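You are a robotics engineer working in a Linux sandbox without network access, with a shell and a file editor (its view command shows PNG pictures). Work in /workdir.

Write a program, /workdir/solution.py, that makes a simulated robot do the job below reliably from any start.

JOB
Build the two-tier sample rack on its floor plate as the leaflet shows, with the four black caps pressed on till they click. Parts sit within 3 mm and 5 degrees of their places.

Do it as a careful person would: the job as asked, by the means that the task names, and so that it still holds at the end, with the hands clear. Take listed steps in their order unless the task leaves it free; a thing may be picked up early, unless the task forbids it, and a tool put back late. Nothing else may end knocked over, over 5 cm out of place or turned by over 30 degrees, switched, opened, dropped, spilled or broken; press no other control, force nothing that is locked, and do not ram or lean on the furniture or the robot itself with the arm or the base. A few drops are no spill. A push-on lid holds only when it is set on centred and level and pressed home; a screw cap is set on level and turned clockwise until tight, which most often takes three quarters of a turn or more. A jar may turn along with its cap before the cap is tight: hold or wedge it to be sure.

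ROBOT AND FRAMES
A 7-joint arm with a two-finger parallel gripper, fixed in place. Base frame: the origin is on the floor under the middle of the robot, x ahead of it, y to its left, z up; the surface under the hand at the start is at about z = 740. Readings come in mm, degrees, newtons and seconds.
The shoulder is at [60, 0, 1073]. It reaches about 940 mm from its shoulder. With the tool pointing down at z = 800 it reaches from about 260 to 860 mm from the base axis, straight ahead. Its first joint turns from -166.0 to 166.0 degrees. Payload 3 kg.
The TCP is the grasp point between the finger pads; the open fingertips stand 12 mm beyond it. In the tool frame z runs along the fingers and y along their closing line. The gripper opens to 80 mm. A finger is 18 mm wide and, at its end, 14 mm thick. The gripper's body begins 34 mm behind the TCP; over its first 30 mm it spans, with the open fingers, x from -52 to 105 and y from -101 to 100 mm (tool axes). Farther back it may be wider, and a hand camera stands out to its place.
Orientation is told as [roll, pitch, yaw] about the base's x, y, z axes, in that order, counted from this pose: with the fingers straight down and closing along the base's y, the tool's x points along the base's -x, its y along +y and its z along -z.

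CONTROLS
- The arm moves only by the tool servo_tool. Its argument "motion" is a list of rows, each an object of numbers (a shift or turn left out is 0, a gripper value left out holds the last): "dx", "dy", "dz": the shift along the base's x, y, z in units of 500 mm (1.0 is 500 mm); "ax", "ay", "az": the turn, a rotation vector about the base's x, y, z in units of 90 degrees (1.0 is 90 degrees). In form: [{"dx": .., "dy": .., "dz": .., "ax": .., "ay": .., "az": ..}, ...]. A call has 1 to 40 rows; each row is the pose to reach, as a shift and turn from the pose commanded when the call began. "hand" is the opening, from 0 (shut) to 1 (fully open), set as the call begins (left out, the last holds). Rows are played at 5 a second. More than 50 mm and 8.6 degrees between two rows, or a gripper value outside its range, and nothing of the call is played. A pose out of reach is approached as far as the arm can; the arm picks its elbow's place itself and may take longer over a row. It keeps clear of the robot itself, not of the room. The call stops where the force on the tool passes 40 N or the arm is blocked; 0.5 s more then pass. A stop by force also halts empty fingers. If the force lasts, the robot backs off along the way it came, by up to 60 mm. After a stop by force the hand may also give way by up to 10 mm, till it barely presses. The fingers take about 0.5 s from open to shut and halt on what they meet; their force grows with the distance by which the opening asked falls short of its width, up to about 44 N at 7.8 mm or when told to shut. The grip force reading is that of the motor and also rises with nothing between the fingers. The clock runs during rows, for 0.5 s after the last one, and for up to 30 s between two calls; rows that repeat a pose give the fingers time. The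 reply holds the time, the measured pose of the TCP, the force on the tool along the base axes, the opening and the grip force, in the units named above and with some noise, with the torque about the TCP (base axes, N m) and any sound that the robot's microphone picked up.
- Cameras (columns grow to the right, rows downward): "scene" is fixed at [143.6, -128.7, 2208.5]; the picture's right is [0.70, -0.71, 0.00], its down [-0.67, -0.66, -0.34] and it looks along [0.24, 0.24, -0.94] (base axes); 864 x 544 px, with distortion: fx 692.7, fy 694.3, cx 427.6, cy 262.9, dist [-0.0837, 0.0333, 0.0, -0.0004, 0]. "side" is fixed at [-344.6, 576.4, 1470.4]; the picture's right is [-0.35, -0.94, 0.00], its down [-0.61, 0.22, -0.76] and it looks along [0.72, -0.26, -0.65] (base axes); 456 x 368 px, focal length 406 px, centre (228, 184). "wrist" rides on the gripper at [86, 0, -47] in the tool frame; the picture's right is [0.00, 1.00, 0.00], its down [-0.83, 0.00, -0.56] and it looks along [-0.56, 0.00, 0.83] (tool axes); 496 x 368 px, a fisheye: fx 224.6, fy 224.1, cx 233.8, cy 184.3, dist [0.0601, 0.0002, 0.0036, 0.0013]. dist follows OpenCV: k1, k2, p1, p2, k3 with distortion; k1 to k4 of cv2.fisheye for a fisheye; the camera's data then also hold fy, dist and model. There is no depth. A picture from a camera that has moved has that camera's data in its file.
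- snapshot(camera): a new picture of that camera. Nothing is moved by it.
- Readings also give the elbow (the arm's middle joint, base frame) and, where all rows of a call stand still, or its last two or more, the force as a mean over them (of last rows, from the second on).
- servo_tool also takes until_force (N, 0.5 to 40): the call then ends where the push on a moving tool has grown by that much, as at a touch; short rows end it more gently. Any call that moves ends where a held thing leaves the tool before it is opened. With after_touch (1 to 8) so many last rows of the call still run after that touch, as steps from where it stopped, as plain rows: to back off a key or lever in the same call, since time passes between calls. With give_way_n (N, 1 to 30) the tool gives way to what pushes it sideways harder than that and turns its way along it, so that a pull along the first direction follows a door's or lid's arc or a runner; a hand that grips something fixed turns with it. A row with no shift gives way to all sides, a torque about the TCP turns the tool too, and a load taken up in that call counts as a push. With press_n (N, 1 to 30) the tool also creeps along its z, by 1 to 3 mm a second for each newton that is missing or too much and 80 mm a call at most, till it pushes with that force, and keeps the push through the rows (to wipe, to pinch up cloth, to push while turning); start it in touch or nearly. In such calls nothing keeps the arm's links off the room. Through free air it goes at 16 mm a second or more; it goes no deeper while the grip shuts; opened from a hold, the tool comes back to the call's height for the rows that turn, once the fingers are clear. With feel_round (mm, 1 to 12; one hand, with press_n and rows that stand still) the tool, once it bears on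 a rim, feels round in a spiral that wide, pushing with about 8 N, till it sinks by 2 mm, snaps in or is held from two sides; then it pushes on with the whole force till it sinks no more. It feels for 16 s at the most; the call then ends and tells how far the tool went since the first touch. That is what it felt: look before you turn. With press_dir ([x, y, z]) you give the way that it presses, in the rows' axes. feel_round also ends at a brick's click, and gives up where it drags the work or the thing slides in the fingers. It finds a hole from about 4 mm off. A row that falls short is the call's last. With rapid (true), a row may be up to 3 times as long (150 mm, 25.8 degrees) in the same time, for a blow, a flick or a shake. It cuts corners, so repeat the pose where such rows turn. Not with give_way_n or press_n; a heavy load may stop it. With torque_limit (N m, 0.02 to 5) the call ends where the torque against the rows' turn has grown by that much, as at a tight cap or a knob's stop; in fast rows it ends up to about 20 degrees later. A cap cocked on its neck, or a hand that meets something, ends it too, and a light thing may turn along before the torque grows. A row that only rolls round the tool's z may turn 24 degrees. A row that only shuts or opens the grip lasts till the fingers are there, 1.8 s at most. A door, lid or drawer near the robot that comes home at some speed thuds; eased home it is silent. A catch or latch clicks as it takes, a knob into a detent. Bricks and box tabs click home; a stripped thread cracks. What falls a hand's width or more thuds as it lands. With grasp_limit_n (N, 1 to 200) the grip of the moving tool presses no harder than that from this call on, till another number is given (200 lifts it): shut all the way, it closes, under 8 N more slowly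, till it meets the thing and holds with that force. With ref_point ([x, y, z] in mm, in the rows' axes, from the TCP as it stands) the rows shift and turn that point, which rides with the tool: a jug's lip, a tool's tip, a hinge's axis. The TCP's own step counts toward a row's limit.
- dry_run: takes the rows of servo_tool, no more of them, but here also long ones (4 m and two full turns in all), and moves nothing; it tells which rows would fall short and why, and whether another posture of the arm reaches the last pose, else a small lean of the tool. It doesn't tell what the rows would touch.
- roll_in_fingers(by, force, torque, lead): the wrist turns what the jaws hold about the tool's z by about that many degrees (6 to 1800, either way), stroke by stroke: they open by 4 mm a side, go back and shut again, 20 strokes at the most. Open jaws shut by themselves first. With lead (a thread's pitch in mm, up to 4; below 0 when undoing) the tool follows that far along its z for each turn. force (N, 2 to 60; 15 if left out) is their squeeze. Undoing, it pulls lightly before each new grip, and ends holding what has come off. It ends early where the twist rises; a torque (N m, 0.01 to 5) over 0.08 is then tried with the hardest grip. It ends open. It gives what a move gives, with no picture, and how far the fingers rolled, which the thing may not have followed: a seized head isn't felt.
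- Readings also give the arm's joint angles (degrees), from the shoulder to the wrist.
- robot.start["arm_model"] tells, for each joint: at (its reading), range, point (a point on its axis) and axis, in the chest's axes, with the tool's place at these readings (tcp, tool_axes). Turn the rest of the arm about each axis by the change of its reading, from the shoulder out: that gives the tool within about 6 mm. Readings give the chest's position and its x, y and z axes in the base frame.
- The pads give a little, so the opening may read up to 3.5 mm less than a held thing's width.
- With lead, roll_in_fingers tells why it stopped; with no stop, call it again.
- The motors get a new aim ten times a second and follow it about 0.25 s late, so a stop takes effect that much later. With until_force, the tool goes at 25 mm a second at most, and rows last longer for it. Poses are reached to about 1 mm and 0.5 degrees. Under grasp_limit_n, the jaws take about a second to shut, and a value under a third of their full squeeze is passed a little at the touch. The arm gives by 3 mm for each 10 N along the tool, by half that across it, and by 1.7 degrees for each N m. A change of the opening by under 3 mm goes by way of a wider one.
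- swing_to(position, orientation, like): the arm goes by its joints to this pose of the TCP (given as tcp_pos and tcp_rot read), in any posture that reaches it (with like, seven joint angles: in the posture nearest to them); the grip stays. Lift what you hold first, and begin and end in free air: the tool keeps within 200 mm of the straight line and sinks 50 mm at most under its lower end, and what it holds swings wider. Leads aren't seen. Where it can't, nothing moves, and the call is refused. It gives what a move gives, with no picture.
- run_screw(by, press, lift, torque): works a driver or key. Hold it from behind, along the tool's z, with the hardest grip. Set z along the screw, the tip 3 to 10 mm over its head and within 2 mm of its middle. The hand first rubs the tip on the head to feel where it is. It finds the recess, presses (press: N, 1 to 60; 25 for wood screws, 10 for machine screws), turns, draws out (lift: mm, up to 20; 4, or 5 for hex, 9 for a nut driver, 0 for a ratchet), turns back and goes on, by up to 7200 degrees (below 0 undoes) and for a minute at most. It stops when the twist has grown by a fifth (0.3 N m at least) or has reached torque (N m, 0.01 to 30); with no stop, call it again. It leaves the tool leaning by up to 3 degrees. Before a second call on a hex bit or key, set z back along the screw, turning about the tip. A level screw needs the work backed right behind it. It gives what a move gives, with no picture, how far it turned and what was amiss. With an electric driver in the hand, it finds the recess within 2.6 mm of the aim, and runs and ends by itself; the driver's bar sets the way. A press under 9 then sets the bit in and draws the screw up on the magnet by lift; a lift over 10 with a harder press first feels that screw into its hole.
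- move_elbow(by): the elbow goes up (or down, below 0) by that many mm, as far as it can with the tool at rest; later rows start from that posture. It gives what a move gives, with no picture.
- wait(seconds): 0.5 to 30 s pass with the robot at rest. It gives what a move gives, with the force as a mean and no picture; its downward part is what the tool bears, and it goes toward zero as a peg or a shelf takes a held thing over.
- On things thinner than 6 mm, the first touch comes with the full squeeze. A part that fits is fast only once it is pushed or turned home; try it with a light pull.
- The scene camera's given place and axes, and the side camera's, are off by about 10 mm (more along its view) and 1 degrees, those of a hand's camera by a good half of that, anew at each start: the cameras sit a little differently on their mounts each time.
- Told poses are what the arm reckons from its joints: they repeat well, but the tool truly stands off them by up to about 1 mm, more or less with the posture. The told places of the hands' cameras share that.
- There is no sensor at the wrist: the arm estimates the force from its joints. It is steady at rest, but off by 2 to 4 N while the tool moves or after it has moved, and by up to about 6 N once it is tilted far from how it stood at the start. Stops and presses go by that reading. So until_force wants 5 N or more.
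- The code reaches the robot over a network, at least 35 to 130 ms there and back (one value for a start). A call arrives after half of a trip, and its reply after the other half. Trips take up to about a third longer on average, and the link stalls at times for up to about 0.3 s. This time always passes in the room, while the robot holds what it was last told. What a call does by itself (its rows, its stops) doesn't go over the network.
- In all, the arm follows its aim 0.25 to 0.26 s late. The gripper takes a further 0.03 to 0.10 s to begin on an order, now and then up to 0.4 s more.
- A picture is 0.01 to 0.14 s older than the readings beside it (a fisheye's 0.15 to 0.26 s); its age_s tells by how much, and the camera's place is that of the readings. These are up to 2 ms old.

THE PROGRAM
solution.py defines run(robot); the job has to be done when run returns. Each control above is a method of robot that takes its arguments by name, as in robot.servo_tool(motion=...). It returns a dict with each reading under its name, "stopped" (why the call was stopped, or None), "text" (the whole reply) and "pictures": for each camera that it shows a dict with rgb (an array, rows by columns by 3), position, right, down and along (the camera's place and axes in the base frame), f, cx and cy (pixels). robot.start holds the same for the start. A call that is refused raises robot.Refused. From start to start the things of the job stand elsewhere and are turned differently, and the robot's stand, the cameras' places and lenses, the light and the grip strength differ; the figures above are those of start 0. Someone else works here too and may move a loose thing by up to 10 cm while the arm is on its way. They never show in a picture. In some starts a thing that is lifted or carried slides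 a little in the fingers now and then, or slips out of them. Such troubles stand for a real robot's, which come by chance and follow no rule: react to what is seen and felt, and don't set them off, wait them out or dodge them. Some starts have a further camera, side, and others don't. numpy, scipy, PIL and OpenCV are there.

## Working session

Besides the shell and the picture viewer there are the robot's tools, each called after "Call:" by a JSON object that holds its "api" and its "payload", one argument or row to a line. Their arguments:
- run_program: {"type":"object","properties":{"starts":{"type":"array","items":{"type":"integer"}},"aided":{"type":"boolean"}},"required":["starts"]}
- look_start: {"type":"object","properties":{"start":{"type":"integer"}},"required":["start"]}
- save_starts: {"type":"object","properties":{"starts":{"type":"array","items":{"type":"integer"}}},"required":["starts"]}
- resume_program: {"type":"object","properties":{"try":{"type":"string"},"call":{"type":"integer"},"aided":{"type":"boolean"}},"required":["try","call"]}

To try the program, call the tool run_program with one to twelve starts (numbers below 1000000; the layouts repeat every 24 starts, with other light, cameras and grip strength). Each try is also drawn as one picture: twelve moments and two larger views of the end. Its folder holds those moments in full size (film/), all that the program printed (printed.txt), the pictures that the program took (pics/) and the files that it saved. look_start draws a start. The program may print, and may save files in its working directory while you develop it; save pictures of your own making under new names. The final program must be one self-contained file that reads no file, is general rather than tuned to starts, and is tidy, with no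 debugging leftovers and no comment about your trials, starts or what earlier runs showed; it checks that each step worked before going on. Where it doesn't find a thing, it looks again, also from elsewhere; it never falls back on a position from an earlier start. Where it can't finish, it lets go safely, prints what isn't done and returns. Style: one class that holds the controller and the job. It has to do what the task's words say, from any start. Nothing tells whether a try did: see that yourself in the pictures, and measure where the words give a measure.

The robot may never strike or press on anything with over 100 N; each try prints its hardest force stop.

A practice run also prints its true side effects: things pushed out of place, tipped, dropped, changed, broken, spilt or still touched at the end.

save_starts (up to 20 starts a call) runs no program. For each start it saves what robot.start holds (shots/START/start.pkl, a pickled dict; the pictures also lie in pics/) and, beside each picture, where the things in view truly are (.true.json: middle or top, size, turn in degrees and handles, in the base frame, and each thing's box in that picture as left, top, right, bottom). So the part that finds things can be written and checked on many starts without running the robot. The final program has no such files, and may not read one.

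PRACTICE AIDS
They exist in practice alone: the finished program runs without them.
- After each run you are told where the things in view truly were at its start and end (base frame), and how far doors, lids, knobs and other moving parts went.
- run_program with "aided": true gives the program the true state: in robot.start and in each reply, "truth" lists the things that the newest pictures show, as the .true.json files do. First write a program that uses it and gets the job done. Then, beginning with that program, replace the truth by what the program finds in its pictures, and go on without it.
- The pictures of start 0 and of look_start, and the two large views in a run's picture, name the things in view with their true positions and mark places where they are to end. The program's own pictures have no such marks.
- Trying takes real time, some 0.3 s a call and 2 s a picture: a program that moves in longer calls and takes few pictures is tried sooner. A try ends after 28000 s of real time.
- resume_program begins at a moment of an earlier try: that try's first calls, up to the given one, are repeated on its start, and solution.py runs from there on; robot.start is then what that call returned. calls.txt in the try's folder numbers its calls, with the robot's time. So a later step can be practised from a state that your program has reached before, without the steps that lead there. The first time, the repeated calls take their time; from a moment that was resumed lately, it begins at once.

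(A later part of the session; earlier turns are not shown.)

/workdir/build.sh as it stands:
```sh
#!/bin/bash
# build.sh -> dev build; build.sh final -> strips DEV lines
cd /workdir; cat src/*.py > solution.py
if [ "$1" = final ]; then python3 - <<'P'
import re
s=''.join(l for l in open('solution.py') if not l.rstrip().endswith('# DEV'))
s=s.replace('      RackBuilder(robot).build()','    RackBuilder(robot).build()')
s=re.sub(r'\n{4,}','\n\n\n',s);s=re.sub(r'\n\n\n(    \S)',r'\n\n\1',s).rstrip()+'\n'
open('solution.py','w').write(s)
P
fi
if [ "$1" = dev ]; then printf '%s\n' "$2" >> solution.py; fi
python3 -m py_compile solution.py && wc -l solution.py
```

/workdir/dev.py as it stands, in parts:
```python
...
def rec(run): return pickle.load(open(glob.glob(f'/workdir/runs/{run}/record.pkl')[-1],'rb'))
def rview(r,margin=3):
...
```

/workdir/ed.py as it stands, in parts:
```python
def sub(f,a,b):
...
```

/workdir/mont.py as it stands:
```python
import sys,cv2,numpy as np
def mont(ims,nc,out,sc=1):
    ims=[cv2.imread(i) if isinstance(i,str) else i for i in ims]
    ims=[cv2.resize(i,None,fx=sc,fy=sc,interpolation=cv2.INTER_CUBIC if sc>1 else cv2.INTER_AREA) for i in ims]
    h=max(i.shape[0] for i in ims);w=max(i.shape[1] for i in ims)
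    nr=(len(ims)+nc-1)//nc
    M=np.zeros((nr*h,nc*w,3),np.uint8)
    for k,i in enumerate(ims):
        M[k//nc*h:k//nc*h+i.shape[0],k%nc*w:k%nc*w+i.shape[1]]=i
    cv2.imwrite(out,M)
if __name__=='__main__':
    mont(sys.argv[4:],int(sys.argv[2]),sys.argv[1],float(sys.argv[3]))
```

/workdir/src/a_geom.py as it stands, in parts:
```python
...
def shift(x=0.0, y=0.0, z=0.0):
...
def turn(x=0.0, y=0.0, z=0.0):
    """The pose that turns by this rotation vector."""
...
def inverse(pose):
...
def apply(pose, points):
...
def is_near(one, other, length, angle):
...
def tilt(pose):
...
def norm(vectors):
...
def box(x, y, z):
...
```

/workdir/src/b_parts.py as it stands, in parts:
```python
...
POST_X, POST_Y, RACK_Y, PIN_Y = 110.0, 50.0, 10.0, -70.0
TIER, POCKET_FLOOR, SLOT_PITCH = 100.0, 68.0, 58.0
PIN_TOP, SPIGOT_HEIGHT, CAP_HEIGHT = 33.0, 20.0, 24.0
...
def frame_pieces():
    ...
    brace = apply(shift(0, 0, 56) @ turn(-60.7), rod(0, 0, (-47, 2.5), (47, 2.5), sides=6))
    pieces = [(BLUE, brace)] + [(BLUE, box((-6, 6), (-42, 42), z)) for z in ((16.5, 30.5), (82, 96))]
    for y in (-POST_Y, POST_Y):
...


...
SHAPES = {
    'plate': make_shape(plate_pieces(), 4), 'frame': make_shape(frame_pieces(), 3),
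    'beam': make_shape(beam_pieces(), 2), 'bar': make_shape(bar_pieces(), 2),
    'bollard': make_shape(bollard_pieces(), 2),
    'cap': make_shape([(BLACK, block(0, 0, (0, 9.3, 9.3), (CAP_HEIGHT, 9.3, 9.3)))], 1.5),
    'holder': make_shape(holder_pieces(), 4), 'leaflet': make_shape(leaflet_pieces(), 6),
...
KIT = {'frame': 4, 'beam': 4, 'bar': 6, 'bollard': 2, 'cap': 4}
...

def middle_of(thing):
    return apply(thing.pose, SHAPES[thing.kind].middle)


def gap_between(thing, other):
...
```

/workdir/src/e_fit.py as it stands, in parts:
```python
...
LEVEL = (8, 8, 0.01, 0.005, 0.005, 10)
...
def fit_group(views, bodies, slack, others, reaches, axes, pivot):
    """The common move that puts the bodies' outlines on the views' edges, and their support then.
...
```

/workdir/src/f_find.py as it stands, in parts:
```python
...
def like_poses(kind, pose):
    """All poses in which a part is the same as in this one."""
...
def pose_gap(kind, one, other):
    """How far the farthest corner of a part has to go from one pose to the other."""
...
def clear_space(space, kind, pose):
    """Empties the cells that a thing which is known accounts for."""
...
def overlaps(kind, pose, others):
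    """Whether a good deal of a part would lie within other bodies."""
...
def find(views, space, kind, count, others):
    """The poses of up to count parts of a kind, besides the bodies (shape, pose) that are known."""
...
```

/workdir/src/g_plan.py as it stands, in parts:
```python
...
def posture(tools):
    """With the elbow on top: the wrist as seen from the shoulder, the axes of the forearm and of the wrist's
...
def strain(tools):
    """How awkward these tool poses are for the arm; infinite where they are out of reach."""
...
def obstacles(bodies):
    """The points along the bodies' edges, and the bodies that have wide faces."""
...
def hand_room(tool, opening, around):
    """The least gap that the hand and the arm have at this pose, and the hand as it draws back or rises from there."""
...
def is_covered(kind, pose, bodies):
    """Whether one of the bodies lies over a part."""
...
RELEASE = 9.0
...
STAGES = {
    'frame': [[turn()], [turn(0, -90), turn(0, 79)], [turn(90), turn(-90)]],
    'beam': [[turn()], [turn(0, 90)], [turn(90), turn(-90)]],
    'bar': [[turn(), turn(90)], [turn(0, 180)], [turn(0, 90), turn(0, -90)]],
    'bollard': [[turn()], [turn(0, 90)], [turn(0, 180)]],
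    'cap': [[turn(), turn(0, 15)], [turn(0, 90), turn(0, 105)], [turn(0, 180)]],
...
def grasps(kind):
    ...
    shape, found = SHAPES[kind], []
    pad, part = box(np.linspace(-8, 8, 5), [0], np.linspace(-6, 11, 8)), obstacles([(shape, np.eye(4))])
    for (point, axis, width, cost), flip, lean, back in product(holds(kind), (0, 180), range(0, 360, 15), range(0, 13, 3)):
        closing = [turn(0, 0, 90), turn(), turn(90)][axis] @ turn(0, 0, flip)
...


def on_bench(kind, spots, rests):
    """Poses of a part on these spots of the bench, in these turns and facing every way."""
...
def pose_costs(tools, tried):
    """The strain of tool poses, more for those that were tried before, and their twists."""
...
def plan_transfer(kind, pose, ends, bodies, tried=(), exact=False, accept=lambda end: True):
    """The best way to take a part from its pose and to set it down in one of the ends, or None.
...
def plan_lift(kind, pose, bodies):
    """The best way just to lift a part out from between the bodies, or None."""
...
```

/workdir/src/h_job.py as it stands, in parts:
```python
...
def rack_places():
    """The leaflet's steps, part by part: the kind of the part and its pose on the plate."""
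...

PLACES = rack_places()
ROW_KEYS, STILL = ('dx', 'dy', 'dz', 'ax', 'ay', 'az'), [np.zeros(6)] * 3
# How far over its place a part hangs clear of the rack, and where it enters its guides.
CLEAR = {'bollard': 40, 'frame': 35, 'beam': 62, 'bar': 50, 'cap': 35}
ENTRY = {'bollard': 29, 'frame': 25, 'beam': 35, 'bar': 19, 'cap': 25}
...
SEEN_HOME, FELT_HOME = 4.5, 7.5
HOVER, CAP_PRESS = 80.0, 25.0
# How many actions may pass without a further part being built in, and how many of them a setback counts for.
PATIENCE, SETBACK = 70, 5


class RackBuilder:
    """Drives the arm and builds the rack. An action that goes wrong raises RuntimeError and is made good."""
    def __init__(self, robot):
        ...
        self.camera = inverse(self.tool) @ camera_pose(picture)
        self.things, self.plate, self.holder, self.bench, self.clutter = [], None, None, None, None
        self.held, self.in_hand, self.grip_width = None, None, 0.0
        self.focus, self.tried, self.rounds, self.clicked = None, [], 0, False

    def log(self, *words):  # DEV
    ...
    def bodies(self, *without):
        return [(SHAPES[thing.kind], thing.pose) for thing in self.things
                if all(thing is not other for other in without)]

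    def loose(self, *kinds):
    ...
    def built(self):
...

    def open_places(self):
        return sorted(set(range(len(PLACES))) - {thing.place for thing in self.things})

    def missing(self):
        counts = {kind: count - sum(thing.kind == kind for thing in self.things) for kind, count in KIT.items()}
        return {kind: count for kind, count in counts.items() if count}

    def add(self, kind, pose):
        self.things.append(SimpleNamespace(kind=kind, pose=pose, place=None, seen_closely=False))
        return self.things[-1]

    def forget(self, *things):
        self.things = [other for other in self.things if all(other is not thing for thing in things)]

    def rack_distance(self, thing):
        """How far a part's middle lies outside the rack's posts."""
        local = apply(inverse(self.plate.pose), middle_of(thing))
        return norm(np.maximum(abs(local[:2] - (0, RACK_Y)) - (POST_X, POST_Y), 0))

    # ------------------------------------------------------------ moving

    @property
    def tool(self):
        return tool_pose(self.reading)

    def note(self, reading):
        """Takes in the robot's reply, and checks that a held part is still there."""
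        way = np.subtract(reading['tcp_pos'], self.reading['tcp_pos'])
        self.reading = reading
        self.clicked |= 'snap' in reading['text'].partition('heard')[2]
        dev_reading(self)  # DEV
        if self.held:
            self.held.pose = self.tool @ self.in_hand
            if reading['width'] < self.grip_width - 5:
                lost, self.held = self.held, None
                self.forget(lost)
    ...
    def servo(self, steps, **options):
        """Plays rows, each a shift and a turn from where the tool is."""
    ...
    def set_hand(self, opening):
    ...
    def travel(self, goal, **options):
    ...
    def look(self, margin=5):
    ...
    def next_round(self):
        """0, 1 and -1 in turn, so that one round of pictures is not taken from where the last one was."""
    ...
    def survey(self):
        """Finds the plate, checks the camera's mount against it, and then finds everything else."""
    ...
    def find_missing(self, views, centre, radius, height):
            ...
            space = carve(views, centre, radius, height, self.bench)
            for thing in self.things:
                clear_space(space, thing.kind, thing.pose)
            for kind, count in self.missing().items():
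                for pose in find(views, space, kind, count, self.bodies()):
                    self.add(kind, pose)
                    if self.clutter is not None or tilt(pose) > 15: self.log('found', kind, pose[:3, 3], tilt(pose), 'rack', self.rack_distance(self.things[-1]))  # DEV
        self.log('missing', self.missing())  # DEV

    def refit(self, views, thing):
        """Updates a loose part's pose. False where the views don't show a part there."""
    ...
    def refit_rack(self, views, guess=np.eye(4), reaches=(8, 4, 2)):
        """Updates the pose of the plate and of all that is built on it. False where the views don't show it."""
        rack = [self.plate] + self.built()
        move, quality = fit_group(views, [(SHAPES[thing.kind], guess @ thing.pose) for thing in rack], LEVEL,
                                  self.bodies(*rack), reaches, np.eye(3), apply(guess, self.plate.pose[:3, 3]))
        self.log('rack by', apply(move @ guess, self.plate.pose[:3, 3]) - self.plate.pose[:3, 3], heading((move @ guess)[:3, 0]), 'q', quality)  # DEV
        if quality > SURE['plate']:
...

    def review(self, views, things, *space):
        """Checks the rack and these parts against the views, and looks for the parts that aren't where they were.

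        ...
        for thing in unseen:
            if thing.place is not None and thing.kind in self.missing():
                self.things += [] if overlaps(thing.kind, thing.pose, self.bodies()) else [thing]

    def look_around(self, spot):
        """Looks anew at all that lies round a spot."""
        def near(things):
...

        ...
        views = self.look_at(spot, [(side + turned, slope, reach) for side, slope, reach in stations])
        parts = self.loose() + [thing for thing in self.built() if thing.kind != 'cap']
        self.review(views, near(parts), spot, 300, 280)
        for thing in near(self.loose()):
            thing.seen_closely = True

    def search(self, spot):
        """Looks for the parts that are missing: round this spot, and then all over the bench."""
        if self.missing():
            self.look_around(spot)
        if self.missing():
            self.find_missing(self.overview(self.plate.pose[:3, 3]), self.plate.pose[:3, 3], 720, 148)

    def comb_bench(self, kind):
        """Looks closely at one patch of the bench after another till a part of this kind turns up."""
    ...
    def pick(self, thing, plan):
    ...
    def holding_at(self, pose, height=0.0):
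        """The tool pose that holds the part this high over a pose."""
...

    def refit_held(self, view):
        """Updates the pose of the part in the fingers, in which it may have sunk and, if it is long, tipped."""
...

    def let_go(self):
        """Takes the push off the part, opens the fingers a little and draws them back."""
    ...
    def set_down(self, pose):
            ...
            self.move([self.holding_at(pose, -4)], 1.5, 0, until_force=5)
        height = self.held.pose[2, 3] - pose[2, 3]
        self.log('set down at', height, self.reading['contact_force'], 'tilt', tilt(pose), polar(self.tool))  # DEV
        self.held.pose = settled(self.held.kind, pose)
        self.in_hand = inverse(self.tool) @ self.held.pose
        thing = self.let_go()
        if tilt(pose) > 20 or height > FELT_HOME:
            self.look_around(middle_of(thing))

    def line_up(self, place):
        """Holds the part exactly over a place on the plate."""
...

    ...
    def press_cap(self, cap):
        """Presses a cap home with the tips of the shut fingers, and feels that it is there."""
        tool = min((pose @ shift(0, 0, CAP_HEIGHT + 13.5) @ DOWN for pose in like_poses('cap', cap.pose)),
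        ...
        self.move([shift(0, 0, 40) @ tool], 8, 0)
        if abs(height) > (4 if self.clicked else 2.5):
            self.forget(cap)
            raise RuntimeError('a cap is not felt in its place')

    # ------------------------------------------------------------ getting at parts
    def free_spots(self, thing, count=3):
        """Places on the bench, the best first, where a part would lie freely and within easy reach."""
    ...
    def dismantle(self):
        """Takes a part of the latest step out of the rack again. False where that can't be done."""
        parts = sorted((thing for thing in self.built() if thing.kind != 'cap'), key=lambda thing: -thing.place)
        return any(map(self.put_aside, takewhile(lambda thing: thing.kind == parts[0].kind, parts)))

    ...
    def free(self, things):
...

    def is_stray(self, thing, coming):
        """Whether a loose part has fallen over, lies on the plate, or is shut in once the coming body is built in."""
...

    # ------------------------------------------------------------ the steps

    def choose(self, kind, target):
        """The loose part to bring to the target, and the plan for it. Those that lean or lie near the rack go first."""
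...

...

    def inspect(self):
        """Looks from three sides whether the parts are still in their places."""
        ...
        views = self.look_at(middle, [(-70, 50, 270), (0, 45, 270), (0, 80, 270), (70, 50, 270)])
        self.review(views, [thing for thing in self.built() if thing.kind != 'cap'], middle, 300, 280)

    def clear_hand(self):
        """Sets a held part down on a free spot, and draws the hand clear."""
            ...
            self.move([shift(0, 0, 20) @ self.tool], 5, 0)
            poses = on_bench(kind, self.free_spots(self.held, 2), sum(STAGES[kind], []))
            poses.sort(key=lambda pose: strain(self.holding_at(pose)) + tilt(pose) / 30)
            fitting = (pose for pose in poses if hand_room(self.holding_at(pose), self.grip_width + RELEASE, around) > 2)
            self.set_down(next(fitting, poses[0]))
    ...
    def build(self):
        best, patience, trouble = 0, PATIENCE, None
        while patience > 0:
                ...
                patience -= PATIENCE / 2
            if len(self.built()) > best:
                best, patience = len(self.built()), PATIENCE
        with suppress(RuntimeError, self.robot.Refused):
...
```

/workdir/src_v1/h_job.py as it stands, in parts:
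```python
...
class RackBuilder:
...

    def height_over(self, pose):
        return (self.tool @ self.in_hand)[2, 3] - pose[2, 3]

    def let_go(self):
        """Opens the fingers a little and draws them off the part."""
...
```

Call:
{"api": "run_program", "payload": {
  "starts": [3],
  "aided": true
}}

```text
start 3: the program ran to its end; ended at 382 s after 196 calls; force stops 0; side effects: none; picture: runs/014_start3/film.png
truly, at the start (base frame, mm): rack floor plate middle [601.0, -109.0, 756.0], turned -94.0 degrees; end frame middle [368.0, 183.0, 800.0], turned -80.0 degrees; end frame middle [614.0, 164.0, 815.0], turned -95.0 degrees; rack beam middle [412.0, 13.0, 751.0], turned 67.0 degrees; rack beam middle [332.0, -382.0, 751.0], turned 101.0 degrees; deck bar middle [457.0, -480.0, 748.0], turned 174.0 degrees; deck bar middle [607.0, -431.0, 748.0], turned -63.0 degrees; deck bar middle [662.0, -333.0, 748.0], turned -108.0 degrees; end frame middle [642.0, 237.0, 815.0], turned -127.0 degrees; end frame middle [580.0, 386.0, 800.0], turned 129.0 degrees; rack beam middle [306.0, 19.0, 751.0], turned -101.0 degrees; rack beam middle [445.0, -240.0, 751.0], turned -103.0 degrees; deck bar middle [464.0, -384.0, 748.0], turned -83.0 degrees; deck bar middle [359.0, -531.0, 748.0], turned -114.0 degrees; deck bar middle [589.0, -551.0, 748.0], turned -88.0 degrees; guard bollard middle [440.0, 293.0, 763.0], turned -134.0 degrees
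truly, at the end (base frame, mm): rack floor plate middle [601.0, -109.0, 756.0], turned -94.0 degrees; end frame middle [368.0, 183.0, 800.0], turned -80.0 degrees; end frame middle [618.0, -7.0, 811.0], turned -94.0 degrees; rack beam middle [412.0, 13.0, 751.0], turned 67.0 degrees; rack beam middle [332.0, -382.0, 751.0], turned 101.0 degrees; deck bar middle [457.0, -480.0, 748.0], turned 174.0 degrees; deck bar middle [607.0, -431.0, 748.0], turned -63.0 degrees; deck bar middle [662.0, -333.0, 748.0], turned -108.0 degrees; end frame middle [603.0, -214.0, 811.0], turned 85.0 degrees; end frame middle [580.0, 386.0, 800.0], turned 129.0 degrees; rack beam middle [306.0, 19.0, 751.0], turned -101.0 degrees; rack beam middle [445.0, -240.0, 751.0], turned -103.0 degrees; deck bar middle [464.0, -384.0, 748.0], turned -83.0 degrees; deck bar middle [359.0, -531.0, 748.0], turned -114.0 degrees; deck bar middle [589.0, -551.0, 748.0], turned -88.0 degrees; guard bollard middle [440.0, 293.0, 763.0], turned -134.0 degrees
The rack is built.
```

```bash
cd /workdir
grep -v "rack by\|width\|entry\|swung\|in hand\|refit" runs/014_start3/log.txt | cut -c1-170
```

```text
#14 #15   53 mount [3.8, 1.9, -5.3] [0.0, -0.0, -0.3] plate [600.8, -108.4, 740.0] -94.34 q 0.88
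  53 missing {}
  53 FRAME [366.2, 189.6, 740.0]
#17   95 FRAME [583.3, 382.7, 740.0]
#19  106 FRAME [613.9, 171.5, 755.0]
#20 #21  114 FRAME [645.2, 242.9, 755.0]
#23  129 PICK frame tilt 0.0 [602.1, 16.3, 844.0, 0.0, 0.0, -21.2] grasp [0.0, 24.0, 89.0] open 30 cost 0.37
 161 seat [-0.1, -0.0, 0.6] [-0.4, 0.8, -3.0]
 166 PLACED frame [-0.3, 0.7, -0.0] [-0.0, -0.0, 0.3] q 0.78
 166 PICK frame tilt 0.0 [633.6, 22.5, 844.0, 0.0, -0.0, 120.6] grasp [0.0, 0.0, 89.0] open 30 cost 0.15
 190 seat [-0.4, -0.6, 0.0] [1.1, 1.4, -2.1]
 195 PLACED frame [-0.2, -0.6, 0.0] [-0.0, 0.0, 0.2] q 0.71
 195 PICK cap tilt 0.0 [496.5, 25.4, 761.0, 0.0, -0.0, -40.6] grasp [0.0, -0.0, 21.0] open 37 cost 0.54
 220 released
#32 #33  233 z 7 6.69 [-0.2, 0.0, 0.0]
 234 z 6 5.79 [-0.2, -0.3, -0.9]
 236 z 5 4.69 [-1.1, 0.5, -0.3]
 237 z 4.5 3.79 [-0.8, 1.5, -0.9]
 239 z 4 3.79 [-1.0, 1.5, -0.7]
 240 z 3.5 2.99 [-0.6, 0.8, -1.1]
 241 z 3 2.99 [-0.1, 0.7, -1.2]
 243 z 2.5 1.79 [-1.5, 1.8, -0.8]
 244 z 2 1.79 [-1.6, 1.9, -1.3]
 246 z 1.5 0.79 [-1.2, 1.0, -0.2]
 247 z 1 0.79 [-1.4, 0.1, -0.3]
 248 z 0.5 -0.21 [-0.4, 0.7, -1.2]
 250 z 0 -0.21 [-0.6, 0.9, -1.6]
 251 z -0.5 -0.51 [-1.1, 0.6, 0.2]
 252 z -1 -0.51 [-0.8, 0.4, 0.3]
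 254 z -1.5 -0.51 [-0.9, 0.4, 1.1]
 257 pressed -0.61 [-9.7, 0.0, 29.2]
 258 pressed -0.61 [-11.5, 0.1, 34.0]
#34 #35  277 pull 2.08 [-1.1, 1.7, -0.2] 18.2
 278 pull 4.08 [0.6, 0.8, -1.5] 18.2
 280 pull 5.48 [0.7, 1.7, 0.1] 18.2
 281 pull 7.48 [0.7, 1.7, 0.4] 18.2
 282 pull 9.38 [-0.4, 1.3, -0.4] 18.2
#36  282 [([368.0, 183.0, 800.0], 0), ([618.0, -7.0, 811.0], 0), ([603.0, -213.0, 811.0], 0), ([580.0, 386.0, 800.0], 0)]
 288 PICK cap tilt 0.0 [509.3, 0.4, 872.0, -0.0, 0.0, 85.2] grasp [0.0, -0.0, 21.0] open 37 cost 0.62
 310 released
#39 #40  325 z 7 7.79 [-0.6, 1.9, -0.5]
 327 z 6 5.79 [-1.3, 1.8, 0.9]
 328 z 5 4.59 [-0.1, 2.2, 0.3]
 330 z 4.5 4.69 [0.5, 2.4, -0.1]
 331 z 4 4.69 [0.4, 2.2, 0.1]
 332 z 3.5 4.09 [1.2, 2.2, 0.6]
 334 z 3 2.99 [1.3, 1.7, 0.6]
 335 z 2.5 2.99 [1.1, 1.5, 0.5]
 336 z 2 1.69 [0.5, 1.4, 0.5]
 338 z 1.5 1.69 [0.3, 1.7, 0.5]
 339 z 1 0.79 [0.3, 1.5, 0.5]
 340 z 0.5 0.79 [0.3, 2.0, 0.7]
 342 z 0 0.69 [0.7, 2.1, 2.9]
 343 z -0.5 0.69 [0.8, 2.1, 3.1]
 345 z -1 0.69 [0.8, 2.1, 3.0]
 346 z -1.5 0.69 [0.0, 2.0, 4.5]
 349   >> heard: snap [553.4, -215.5, 888.1] 0.0
 349 pressed -0.41 [-8.5, 2.8, 29.0]
 350 pressed -0.41 [-10.2, 2.7, 33.2]
#41 #42  371 pull 1.21 [0.1, 1.3, -3.2] 18.6
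 372 pull 2.71 [-0.3, 0.9, -3.2] 18.6
 374 pull 4.81 [-0.8, 1.1, -2.3] 18.6
 375 pull 6.71 [0.4, 1.1, -4.2] 18.6
 376 pull 8.61 [0.5, 2.2, -4.6] 18.6
#43  376 [([368.0, 183.0, 800.0], 0), ([618.0, -7.0, 811.0], 0), ([603.0, -213.0, 819.0], 1), ([580.0, 386.0, 800.0], 0)]
```

```bash
cd /workdir && cat > crop2.py <<'EOF'
# crop2.py: zoomed raw crops round a given point
from dev import *
def crop(r,pt,mm,n=400,g=.6):
    v=rview(r);m=project(v,np.array([pt],float))[0];h=mm/norm(pt-v.pose[:3,3])*v.lens.focal[0];k=n/2/h
    M=np.array([[-k,0,n/2+k*m[0]],[0,-k,n/2+k*m[1]]]);return cv2.warpAffine((255*(v.raw[:,:,::-1]/255.)**g).astype(np.uint8),M,(n,n),flags=cv2.INTER_CUBIC)
EOF
python3 - <<'P'
from crop2 import *
R=rec('014_start3');F=[p for k,p,_ in R[16]['things'] if k=='frame']
ims=[crop(R[16+2*i+j],apply(F[i],(0,0,70)),80) for j in (0,1) for i in (0,2,3,1)]
mont(ims,4,'v/a.png',1)
P=[p for k,p,_ in R[-1]['things'] if k=='plate'][0]
ims=[crop(R[i],apply(P,(x,-40,118)),32,300) for x,I in ((-110,(32,33,34,35)),(110,(39,40,41,42))) for i in I]
mont(ims,4,'v/b.png',1)
P
```

```text
(no output)
```

View /workdir/v/a.png

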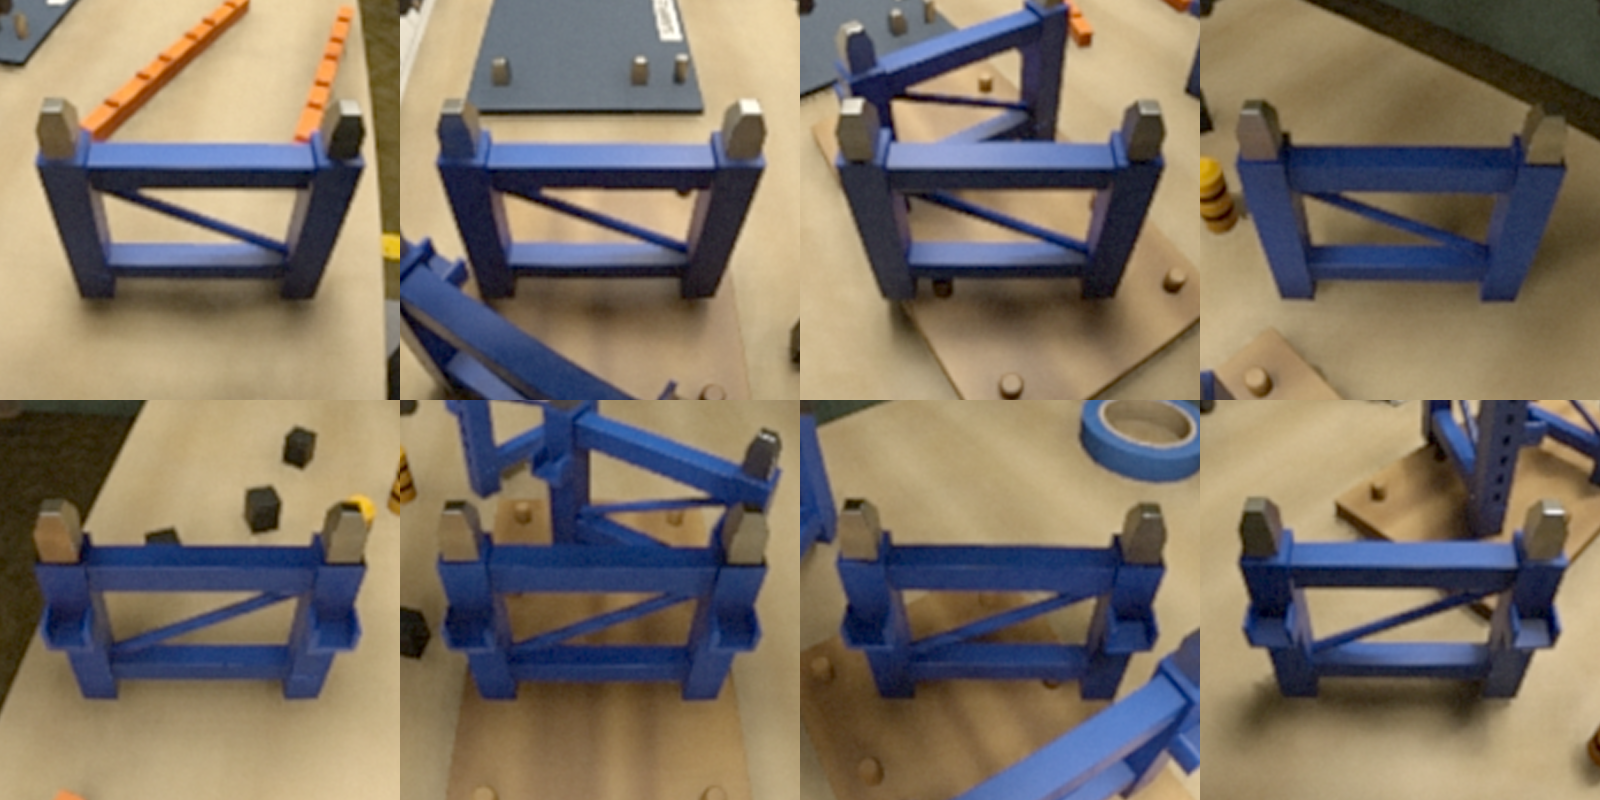

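View /workdir/v/b.png

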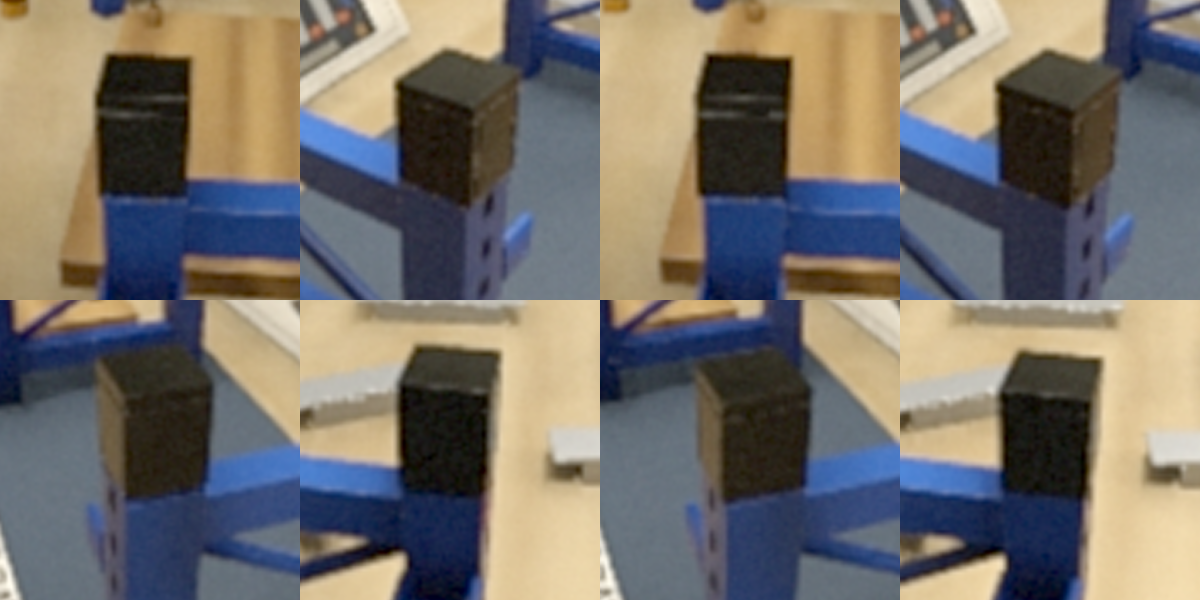

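```bash
cd /workdir
python3 - <<'P'
from ed import sub
h='src/h_job.py'
sub(h,"""HOVER, CAP_PRESS = 80.0, 25.0
""","""HOVER, CAP_PRESS = 80.0, 25.0
# The frames look alike, but only two have spigots that latch a cap. On those, a cap rests this far over home
# till it is pressed.
LATCH_HEIGHT = 1.1
""")
sub(h,"""        self.things, self.plate, self.holder, self.bench, self.clutter = [], None, None, None, None
""","""        self.things, self.lost = [], [make_thing(kind, np.eye(4)) for kind in Counter(KIT).elements()]
        self.plate, self.holder, self.bench, self.clutter = None, None, None, None
""")
sub(h,"""        return [(SHAPES[thing.kind], thing.pose) for thing in self.things
                if all(thing is not other for other in without)]
""","""        return [(SHAPES[kind], pose) for thing in all_but(self.things, without) for kind, pose in members(thing)]
""")
s=open(h).read()
a,b=s.index("    def open_places(self):"),s.index("    def rack_distance(self")
s=s[:a]+'''    def open_places(self):
        filled = [(kind, inverse(self.plate.pose) @ pose) for thing in self.built() for kind, pose in members(thing)]
        return [number for number, (wanted, place) in enumerate(PLACES)
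                if not any(kind == wanted and pose_gap(kind, pose, place) < SEEN_HOME for kind, pose in filled)]

    def missing(self):
        return Counter(thing.kind for thing in self.lost)

    def add(self, kind, pose):
        """Takes note of a thing that is found. A part is the nearest of those that were lost."""
        thing = min((thing for thing in self.lost if thing.kind == kind),
                    key=lambda thing: pose_gap(kind, thing.pose, pose), default=make_thing(kind, pose))
        if pose_gap(kind, thing.pose, pose) > 30 and not thing.caps:
            thing.latches = None
        thing.pose, thing.place, thing.seen_closely = pose, None, False
        self.things, self.lost = self.things + [thing], all_but(self.lost, [thing])
        return thing

    def forget(self, *things):
        self.things, self.lost = all_but(self.things, things), self.lost + list(things)

    def join(self, frame, cap):
        """A cap that has clicked is part of its frame from now on."""
        frame.caps.append(inverse(frame.pose) @ cap.pose)
        frame.latches, self.things = True, all_but(self.things, [cap])

    def unsorted_frames(self):
        """The loose frames of which it isn't known whether they latch a cap. Two of one sort tell the rest."""
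        frames = [thing for thing in self.things if thing.kind == 'frame']
        for sort, frame in product((True, False), frames):
            if frame.latches is None and sum(other.latches is sort for other in frames) == 2:
                frame.latches = not sort
        return [frame for frame in self.loose('frame') if frame.latches is None]

'''+s[b:]
open(h,'w').write(s)
sub(h,"""            for thing in self.things:
                clear_space(space, thing.kind, thing.pose)
            for kind, count in self.missing().items():
                for pose in find(views, space, kind, count, self.bodies()):
""","""            for thing in self.things:
                for member in members(thing):
                    clear_space(space, *member)
            for kind in KIT:
                for pose in find(views, space, kind, self.missing()[kind], self.bodies()):
""")
sub(h,"self.log('missing', self.missing())","self.log('missing', dict(self.missing()))")
sub(h,"""        move, quality = fit_group(views, [(SHAPES[thing.kind], guess @ thing.pose) for thing in rack], LEVEL,
                                  self.bodies(*rack), reaches, np.eye(3), apply(guess, self.plate.pose[:3, 3]))
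""","""        bodies = [(SHAPES[kind], guess @ pose) for thing in rack for kind, pose in members(thing)]
        move, quality = fit_group(views, bodies, LEVEL, self.bodies(*rack), reaches, np.eye(3), bodies[0][1][:3, 3])
""")
sub(h,"""            if thing.place is not None and thing.kind in self.missing():
                self.things += [] if overlaps(thing.kind, thing.pose, self.bodies()) else [thing]
""","""            if thing.place is not None and not overlaps(thing.kind, thing.pose, self.bodies()):
                self.things, self.lost = self.things + [thing], all_but(self.lost, [thing])
""")
sub(h,"""        parts = self.loose() + [thing for thing in self.built() if thing.kind != 'cap']
        self.review(views, near(parts), spot, 300, 280)
""","""        self.review(views, near(self.loose() + self.built()), spot, 300, 280)
""")
s=open(h).read()
a,b=s.index("    def line_up(self"),s.index("        thing = self.let_go()\n        self.set_hand(80)")
s=s[:a]+'''    def line_up(self, host, place):
        """Holds the part exactly over a place on the plate or on a loose frame."""
        for _ in range(3):
            view, before = self.look(2), self.tool
            self.refit_held(view)
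            if not (self.refit_rack([view]) if host is self.plate else self.refit([view], host) or host.seen_closely):
                raise RuntimeError(f'a {host.kind} is not where it was')
            self.move([self.holding_at(host.pose @ place, CLEAR[self.held.kind])], 10)
            if is_near(self.tool, before, 2.5, 1.5):
                return

    def enter(self, host, place, depth=-5.0):
        """Lowers the held part into its guides, to this height over home. On the rack, it may feel for them."""
        kind, heights = self.held.kind, []
        self.travel(self.holding_at(host.pose @ place, CLEAR[kind]))
        self.focus = middle_of(self.held)
        for _ in range(2):
            self.line_up(host, place)
            target = host.pose @ place
            if self.move([self.holding_at(target, ENTRY[kind])], 5, until_force=8):
                self.log('entry off', (inverse(target) @ self.held.pose)[:3, 3])  # DEV
                self.move([self.holding_at(target, depth)], 2, 0, until_force=9 if host is self.plate else 5)
            self.log('seat', (inverse(target) @ self.held.pose)[:3, 3], self.reading['contact_force'])  # DEV
            if host is self.plate and FELT_HOME < self.height_over(target) < ENTRY[kind]:
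                self.servo(STILL, press_n=12, feel_round=4, press_dir=[0, 0, -1])
                self.log('felt', (inverse(target) @ self.held.pose)[:3, 3], self.reading['contact_force'])  # DEV
            heights.append(self.height_over(target))
            if heights[-1] < max(FELT_HOME, depth + 3) or self.clicked:
                return
            self.move([shift(0, 0, CLEAR[kind] - heights[-1]) @ self.tool], 8)
        if kind in ('cap', 'bollard') and min(heights) > SPIGOT_HEIGHT - 3:
            self.in_hand = self.in_hand @ shift(*2 * SHAPES[kind].middle) @ turn(0, 180)
            raise RuntimeError(f'a {kind} seems to be upside down')
        raise RuntimeError(f'a {kind} did not go home')

    def insert(self, place):
        """Sets the held part into a place on the plate, and looks that it sits there."""
        kind = self.held.kind
        self.enter(self.plate, place)
'''+s[b:]
open(h,'w').write(s)
sub(h,"""    def refit_held(self, view):""","""    def height_over(self, pose):
        return self.held.pose[2, 3] - pose[2, 3]

    def refit_held(self, view):""")
sub(h,"        height = self.held.pose[2, 3] - pose[2, 3]\n","        height = self.height_over(pose)\n")
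sub(h,'''"""Presses a cap home with the tips of the shut fingers, and feels that it is there."""''','''"""Presses a cap home with the tips of the shut fingers. It has to have clicked by then."""''')
sub(h,"""        if abs(height) > (4 if self.clicked else 2.5):
            self.forget(cap)
            raise RuntimeError('a cap is not felt in its place')
""",'''        if self.clicked:
            self.join(min(self.built(), key=lambda thing: gap_between(cap, thing)), cap)
            self.clicked = False
        elif abs(height) > 2:
            self.forget(cap)
            raise RuntimeError('a cap is not felt in its place')
        else:
            for thing in self.built():
                thing.latches = bool(thing.caps) or None
            raise RuntimeError('a cap did not click')

    def feel_latch(self, frame, place):
        """Slips the held cap onto a spigot of a loose frame, too lightly to click, and gives how far over home it rests.

        The frame's top rail serves as the gauge for that height.
        """
        self.travel(self.holding_at(frame.pose @ place, CLEAR['cap']))
        self.focus = middle_of(frame)
        self.line_up(frame, place)
        rail = frame.pose @ on_rail(place)
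        self.move([self.holding_at(rail, CLEAR['cap']), self.holding_at(rail, 9)], 12)
        self.move([self.holding_at(rail, -4)], 1, 0, until_force=5)
        self.servo([(0, 0, -1.5, 0, 0, 0)] * 2)
        home = self.tool[2, 3] + TIER - RAIL_TOP
        self.log('rail', self.height_over(rail), self.reading['contact_force'])  # DEV
        self.in_hand = inverse(self.tool) @ shift(0, 0, -self.height_over(rail)) @ self.held.pose
        self.move([self.holding_at(rail, CLEAR['cap'])], 12, 0)
        self.enter(frame, place, 7.0)
        self.move([shift(0, 0, home + 3 - self.tool[2, 3]) @ self.tool], 1)
        aim = self.tool[2, 3]
        while self.tool[2, 3] - aim < 1.7 and aim > home - 3 and not self.clicked:
            self.servo([(0, 0, -0.5, 0, 0, 0)] * 2)
            aim -= 0.5
            self.log('  aim', aim - home, self.tool[2, 3] - home, self.reading['contact_force'])  # DEV
        return self.tool[2, 3] - home

    def try_cap_on(self, frame):
        """Finds out with the held cap whether a frame latches it, if the hand has room there."""
        def has_room(place):
            return all(hand_room(self.holding_at(frame.pose @ pose), self.grip_width + RELEASE, around) > 2
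                       for pose in (place, on_rail(place)))

        around = obstacles(self.bodies(self.held))
        place = next(filter(has_room, self.easiest(frame.pose, CAP_SEATS)), None)
        for _ in range(2):
            if place is not None and frame.latches is None:
                height = self.feel_latch(frame, place)
                self.log('LATCH', height, self.clicked, frame.pose[:3, 3])  # DEV
                if self.clicked:
                    cap = self.let_go()
                    cap.pose, self.clicked = frame.pose @ place, False
                    self.join(frame, cap)
                    return
                if 0.15 < abs(height - LATCH_HEIGHT / 2) < 1.1:
                    frame.latches = bool(height > LATCH_HEIGHT / 2)
                self.move([shift(0, 0, CLEAR['cap']) @ self.tool], 4, 0)
''')
sub(h,"""    def height_over(self, pose):""",'''    def easiest(self, base, places):
        """Those places, given on this base, to which the arm can bring the held part; the easiest first."""
        tools = np.array([self.holding_at(base @ place) for place in places])
        costs, twists = pose_costs(tools, ())
        costs += abs(twists - posture(self.tool).twist) / 400 + tilt(np.array(places)) / 30
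        return [places[number] for number in np.argsort(costs) if costs[number] < np.inf]

    def height_over(self, pose):''')
sub(h,"""            poses = on_bench(kind, self.free_spots(self.held, 2), sum(STAGES[kind], []))
            poses.sort(key=lambda pose: strain(self.holding_at(pose)) + tilt(pose) / 30)
""","""            poses = self.easiest(np.eye(4), on_bench(kind, self.free_spots(self.held, 2), sum(STAGES[kind], [])))
""")
sub(h,"""        parts = sorted((thing for thing in self.built() if thing.kind != 'cap'), key=lambda thing: -thing.place)
""","""        parts = sorted(self.built(), key=lambda thing: -thing.place)
""")
sub(h,"""        self.review(views, [thing for thing in self.built() if thing.kind != 'cap'], middle, 300, 280)
""","""        self.review(views, self.built(), middle, 300, 280)
""")
s=open(h).read()
a,b=s.index("    def choose(self"),s.index("    def inspect(self")
s=s[:a]+'''    def choose(self, things, ends):
        """The part to bring to one of the ends, and the plan for it. Those that lean or lie near the rack go first."""
        choices = []
        for thing in sorted(things, key=lambda thing: (tilt(thing.pose) < 5, self.rack_distance(thing))):
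            if not is_covered(thing.kind, thing.pose, self.bodies(thing)):
                plan = plan_transfer(thing.kind, thing.pose, ends, self.bodies(thing), self.tried, exact=True)
                if plan and plan.cost < 2:
                    return thing, plan
                choices += [(thing, plan)] if plan else []
        return min(choices, key=lambda choice: choice[1].cost, default=(None, None))

    def get_at(self, kind, things):
        """Does one thing toward having one of these parts, or another of their kind, ready to take."""
        if self.free(things):
            return
        if things and not self.missing()[kind]:
            self.focus = middle_of(things[0])
            self.forget(things[0])
            raise RuntimeError(f'no {kind} can be got at')
        self.comb_bench(kind)

    def sort_frames(self):
        """Does one thing toward knowing which frames latch a cap, and so belong in the upper tier."""
        frames = self.unsorted_frames()
        if self.free(sorted((frame for frame in frames if tilt(frame.pose) > 3), key=lambda frame: -tilt(frame.pose))):
            return
        frames = [frame for frame in frames if tilt(frame.pose) <= 3] or frames
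        cap, plan = self.choose(self.loose('cap'), [frame.pose @ seat for frame in frames for seat in CAP_SEATS])
        if not plan:
            self.get_at('cap', self.loose('cap'))
            return
        self.pick(cap, plan)
        for frame in frames:
            if self.held and (self.unsorted_frames() if not DEV.mode else True):
                self.try_cap_on(frame)
        self.clear_hand()
        if all(frame.latches is None for frame in frames):
            self.free(frames[self.next_round() % len(frames):])

    def adopt(self):
        """Counts the loose parts that sit in open places to the rack. A cap is pressed home instead."""
        for number in self.open_places():
            kind, target = PLACES[number][0], self.plate.pose @ PLACES[number][1]
            for thing in self.loose(kind):
                if pose_gap(kind, thing.pose, target) < SEEN_HOME:
                    thing.pose, self.tried = target, []
                    if kind != 'cap':
                        thing.place = number
                    elif not self.is_misbuilt():
                        self.press_cap(thing)

    def is_misbuilt(self):
        """Whether a frame may be in the wrong tier, or a part is lacking under those of a later step."""
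        first = self.open_places()[0]
        self.unsorted_frames()
        return any(not suits(thing, thing.place) or (thing.place > first and thing.kind != PLACES[first][0])
                   for thing in self.built())

    def advance(self, number):
        """Does one thing toward filling this place."""
        kind, target = PLACES[number][0], self.plate.pose @ PLACES[number][1]
        if self.is_misbuilt() and (self.free([thing for thing in self.loose() if self.lies_on_plate(thing)])
                                   or self.dismantle()):
            return
        if kind == 'frame' and self.unsorted_frames():
            self.sort_frames()
            return
        things = [thing for thing in self.loose(kind) if suits(thing, number)]
        thing, plan = self.choose(things, like_poses(kind, target))
        if self.free([other for other in all_but(self.loose(), [thing]) if self.is_stray(other, kind, target)]):
            return
        if plan:
            place = inverse(self.plate.pose) @ plan.end
            self.pick(thing, plan)
            self.insert(place)
        else:
            self.get_at(kind, things)

'''+s[b:]
a,b=s.index("    def is_stray(self"),s.index("    # ------------------------------------------------------------ the steps")
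s=s[:a]+'''    def lies_on_plate(self, thing):
        local = apply(inverse(self.plate.pose) @ thing.pose, SHAPES[thing.kind].points)
        return (abs(local[:, :2]) < (130, 82)).all(1).any()

    def is_stray(self, thing, kind, target):
        """Whether a loose part lies on the plate, has fallen over, or is shut in once such a part is at the target."""
        if self.lies_on_plate(thing) or (tilt(thing.pose) > 15 and (thing.kind != 'frame' or kind == 'frame')):
            return True
        if self.rack_distance(thing) > 180:
            return False
        beside = plan_lift(thing.kind, thing.pose, self.bodies(*self.loose()) + [(SHAPES[kind], target)])
        alone = plan_lift(thing.kind, thing.pose, self.bodies(*self.loose(), *self.built()))
        return bool(alone) and (not beside or beside.cost > alone.cost + 1.5)

'''+s[b:]
s=s.replace('''            self.look_around(spot)
            if self.loose(kind):
                return
        raise LookupError''','''            count = self.missing()[kind]
            self.look_around(spot)
            if self.missing()[kind] < count:
                return
        raise LookupError''')
s=s.replace("""            if len(self.built()) > best:
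                best, patience = len(self.built()), PATIENCE""","""            if len(self.open_places()) < fewest:
                fewest, patience = len(self.open_places()), PATIENCE""").replace("best, patience, trouble = 0, PATIENCE, None","fewest, patience, trouble = len(PLACES), PATIENCE, None")
s=s.replace('''PLACES = rack_places()
''','''def suits(thing, number):
    """Whether a part is of the right sort for this place: the frames that latch a cap belong in the upper tier."""
    return thing.kind != 'frame' or thing.latches == (PLACES[number][1][2, 3] > TIER)


def on_rail(seat):
    """The pose of a cap that is turned as on this seat, but stands on the middle of the frame's top rail."""
    return shift(*(0, 0, RAIL_TOP) - seat[:3, 3]) @ seat


PLACES = rack_places()
CAP_SEATS = [seat for y in (-POST_Y, POST_Y) for seat in like_poses('cap', shift(0, y, TIER))]
''')
s=s.replace("if self.held and (self.unsorted_frames() if not DEV.mode else True):\n                self.try_cap_on(frame)\n","if self.held and DEV.mode: self.try_cap_on(frame); continue  # DEV\n            if self.held and self.unsorted_frames():\n                self.try_cap_on(frame)\n")
open(h,'w').write(s)
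b='src/b_parts.py'
sub(b,"TIER, POCKET_FLOOR, SLOT_PITCH = 100.0, 68.0, 58.0","TIER, RAIL_TOP, POCKET_FLOOR, SLOT_PITCH = 100.0, 96.0, 68.0, 58.0")
sub(b,"(82, 96))]","(82, RAIL_TOP))]")
sub(b,"def middle_of(thing):",'''def make_thing(kind, pose):
    """A thing on the bench. place is its number among the rack's places; latches and caps are for frames."""
    return SimpleNamespace(kind=kind, pose=pose, place=None, seen_closely=False, latches=None, caps=[])


def members(thing):
    """The kind and pose of a thing and of each cap that has clicked onto it."""
    return [(thing.kind, thing.pose)] + [('cap', thing.pose @ cap) for cap in thing.caps]


def all_but(things, without):
    return [thing for thing in things if all(thing is not other for other in without)]


def middle_of(thing):''')
g='src/g_plan.py'
sub(g,"""    pad, part = box(np.linspace(-8, 8, 5), [0], np.linspace(-6, 11, 8)), obstacles([(shape, np.eye(4))])
""","""    caps = [(SHAPES['cap'], shift(0, y, TIER)) for y in (-POST_Y, POST_Y) if kind == 'frame']
    pad, part = box(np.linspace(-8, 8, 5), [0], np.linspace(-6, 11, 8)), obstacles([(shape, np.eye(4))] + caps)
""")
P
cat > x8.py <<'EOF'
DEV.mode = 'all'
def work(self):
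    if self.clutter is None:
        self.survey(); self.focus = self.holder.pose[:3, 3]; self.search(self.focus)
    if self.unsorted_frames(): self.sort_frames()
    return not self.unsorted_frames()
RackBuilder.work = work
EOF
./build.sh dev "$(cat x8.py)"
```

```text
1897 solution.py
```

Call:
{"api": "run_program", "payload": {
  "starts": [3,6],
  "aided": true
}}

```text
start 3: the program ran to its end; ended at 236 s after 144 calls; force stops 0; side effects: none; picture: runs/015_start3/film.png
truly, at the start (base frame, mm): rack floor plate middle [601.0, -109.0, 756.0], turned -94.0 degrees; end frame middle [368.0, 183.0, 800.0], turned -80.0 degrees; end frame middle [614.0, 164.0, 815.0], turned -95.0 degrees; rack beam middle [412.0, 13.0, 751.0], turned 67.0 degrees; rack beam middle [332.0, -382.0, 751.0], turned 101.0 degrees; deck bar middle [457.0, -480.0, 748.0], turned 174.0 degrees; deck bar middle [607.0, -431.0, 748.0], turned -63.0 degrees; deck bar middle [662.0, -333.0, 748.0], turned -108.0 degrees; end frame middle [642.0, 237.0, 815.0], turned -127.0 degrees; end frame middle [580.0, 386.0, 800.0], turned 129.0 degrees; rack beam middle [306.0, 19.0, 751.0], turned -101.0 degrees; rack beam middle [445.0, -240.0, 751.0], turned -103.0 degrees; deck bar middle [464.0, -384.0, 748.0], turned -83.0 degrees; deck bar middle [359.0, -531.0, 748.0], turned -114.0 degrees; deck bar middle [589.0, -551.0, 748.0], turned -88.0 degrees; guard bollard middle [440.0, 293.0, 763.0], turned -134.0 degrees
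truly, at the end (base frame, mm): rack floor plate middle [601.0, -109.0, 756.0], turned -94.0 degrees; end frame middle [368.0, 183.0, 800.0], turned -80.0 degrees; end frame middle [615.0, 164.0, 815.0], turned -95.0 degrees; rack beam middle [412.0, 13.0, 751.0], turned 67.0 degrees; rack beam middle [332.0, -382.0, 751.0], turned 101.0 degrees; deck bar middle [457.0, -480.0, 748.0], turned 174.0 degrees; deck bar middle [607.0, -431.0, 748.0], turned -63.0 degrees; deck bar middle [662.0, -333.0, 748.0], turned -108.0 degrees; end frame middle [642.0, 237.0, 815.0], turned -127.0 degrees; end frame middle [580.0, 386.0, 800.0], turned 129.0 degrees; rack beam middle [306.0, 19.0, 751.0], turned -101.0 degrees; rack beam middle [445.0, -240.0, 751.0], turned -103.0 degrees; deck bar middle [464.0, -384.0, 748.0], turned -83.0 degrees; deck bar middle [359.0, -531.0, 748.0], turned -114.0 degrees; deck bar middle [589.0, -551.0, 748.0], turned -88.0 degrees; guard bollard middle [440.0, 293.0, 763.0], turned -134.0 degrees
The rack is built.

start 6: the program ran to its end; ended at 277 s after 158 calls; force stops 0; side effects: none; picture: runs/015_start6/film.png
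truly, at the start (base frame, mm): rack floor plate middle [512.0, 299.0, 756.0], turned -49.0 degrees; end frame middle [421.0, 472.0, 815.0], turned -45.0 degrees; end frame middle [388.0, 561.0, 811.0], turned -42.0 degrees; rack beam middle [291.0, 250.0, 751.0], turned -46.0 degrees; rack beam middle [513.0, -3.0, 751.0], turned -43.0 degrees; deck bar middle [763.0, 229.0, 748.0], turned -16.0 degrees; deck bar middle [870.0, -106.0, 748.0], turned -125.0 degrees; deck bar middle [830.0, 191.0, 748.0], turned -53.0 degrees; end frame middle [332.0, 562.0, 816.0], turned -44.0 degrees; end frame middle [292.0, 689.0, 800.0], turned -71.0 degrees; rack beam middle [344.0, 136.0, 751.0], turned 135.0 degrees; rack beam middle [484.0, 131.0, 751.0], turned -49.0 degrees; deck bar middle [892.0, 26.0, 748.0], turned -110.0 degrees; deck bar middle [731.0, 100.0, 748.0], turned -99.0 degrees; deck bar middle [704.0, -45.0, 748.0], turned -7.0 degrees; guard bollard middle [214.0, 371.0, 763.0], turned 126.0 degrees
truly, at the end (base frame, mm): rack floor plate middle [512.0, 299.0, 756.0], turned -49.0 degrees; end frame middle [421.0, 471.0, 815.0], turned -45.0 degrees; end frame middle [622.0, 28.0, 800.0], turned 1.0 degrees; rack beam middle [291.0, 250.0, 751.0], turned -46.0 degrees; rack beam middle [513.0, -3.0, 751.0], turned -43.0 degrees; deck bar middle [763.0, 229.0, 748.0], turned -16.0 degrees; deck bar middle [870.0, -106.0, 748.0], turned -125.0 degrees; deck bar middle [830.0, 191.0, 748.0], turned -53.0 degrees; end frame middle [333.0, 559.0, 815.0], turned -44.0 degrees; end frame middle [292.0, 689.0, 800.0], turned -71.0 degrees; rack beam middle [344.0, 136.0, 751.0], turned 135.0 degrees; rack beam middle [484.0, 131.0, 751.0], turned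 -49.0 degrees; deck bar middle [892.0, 26.0, 748.0], turned -110.0 degrees; deck bar middle [731.0, 100.0, 748.0], turned -99.0 degrees; deck bar middle [704.0, -45.0, 748.0], turned -7.0 degrees; guard bollard middle [214.0, 371.0, 763.0], turned 126.0 degrees
The rack is built.
```

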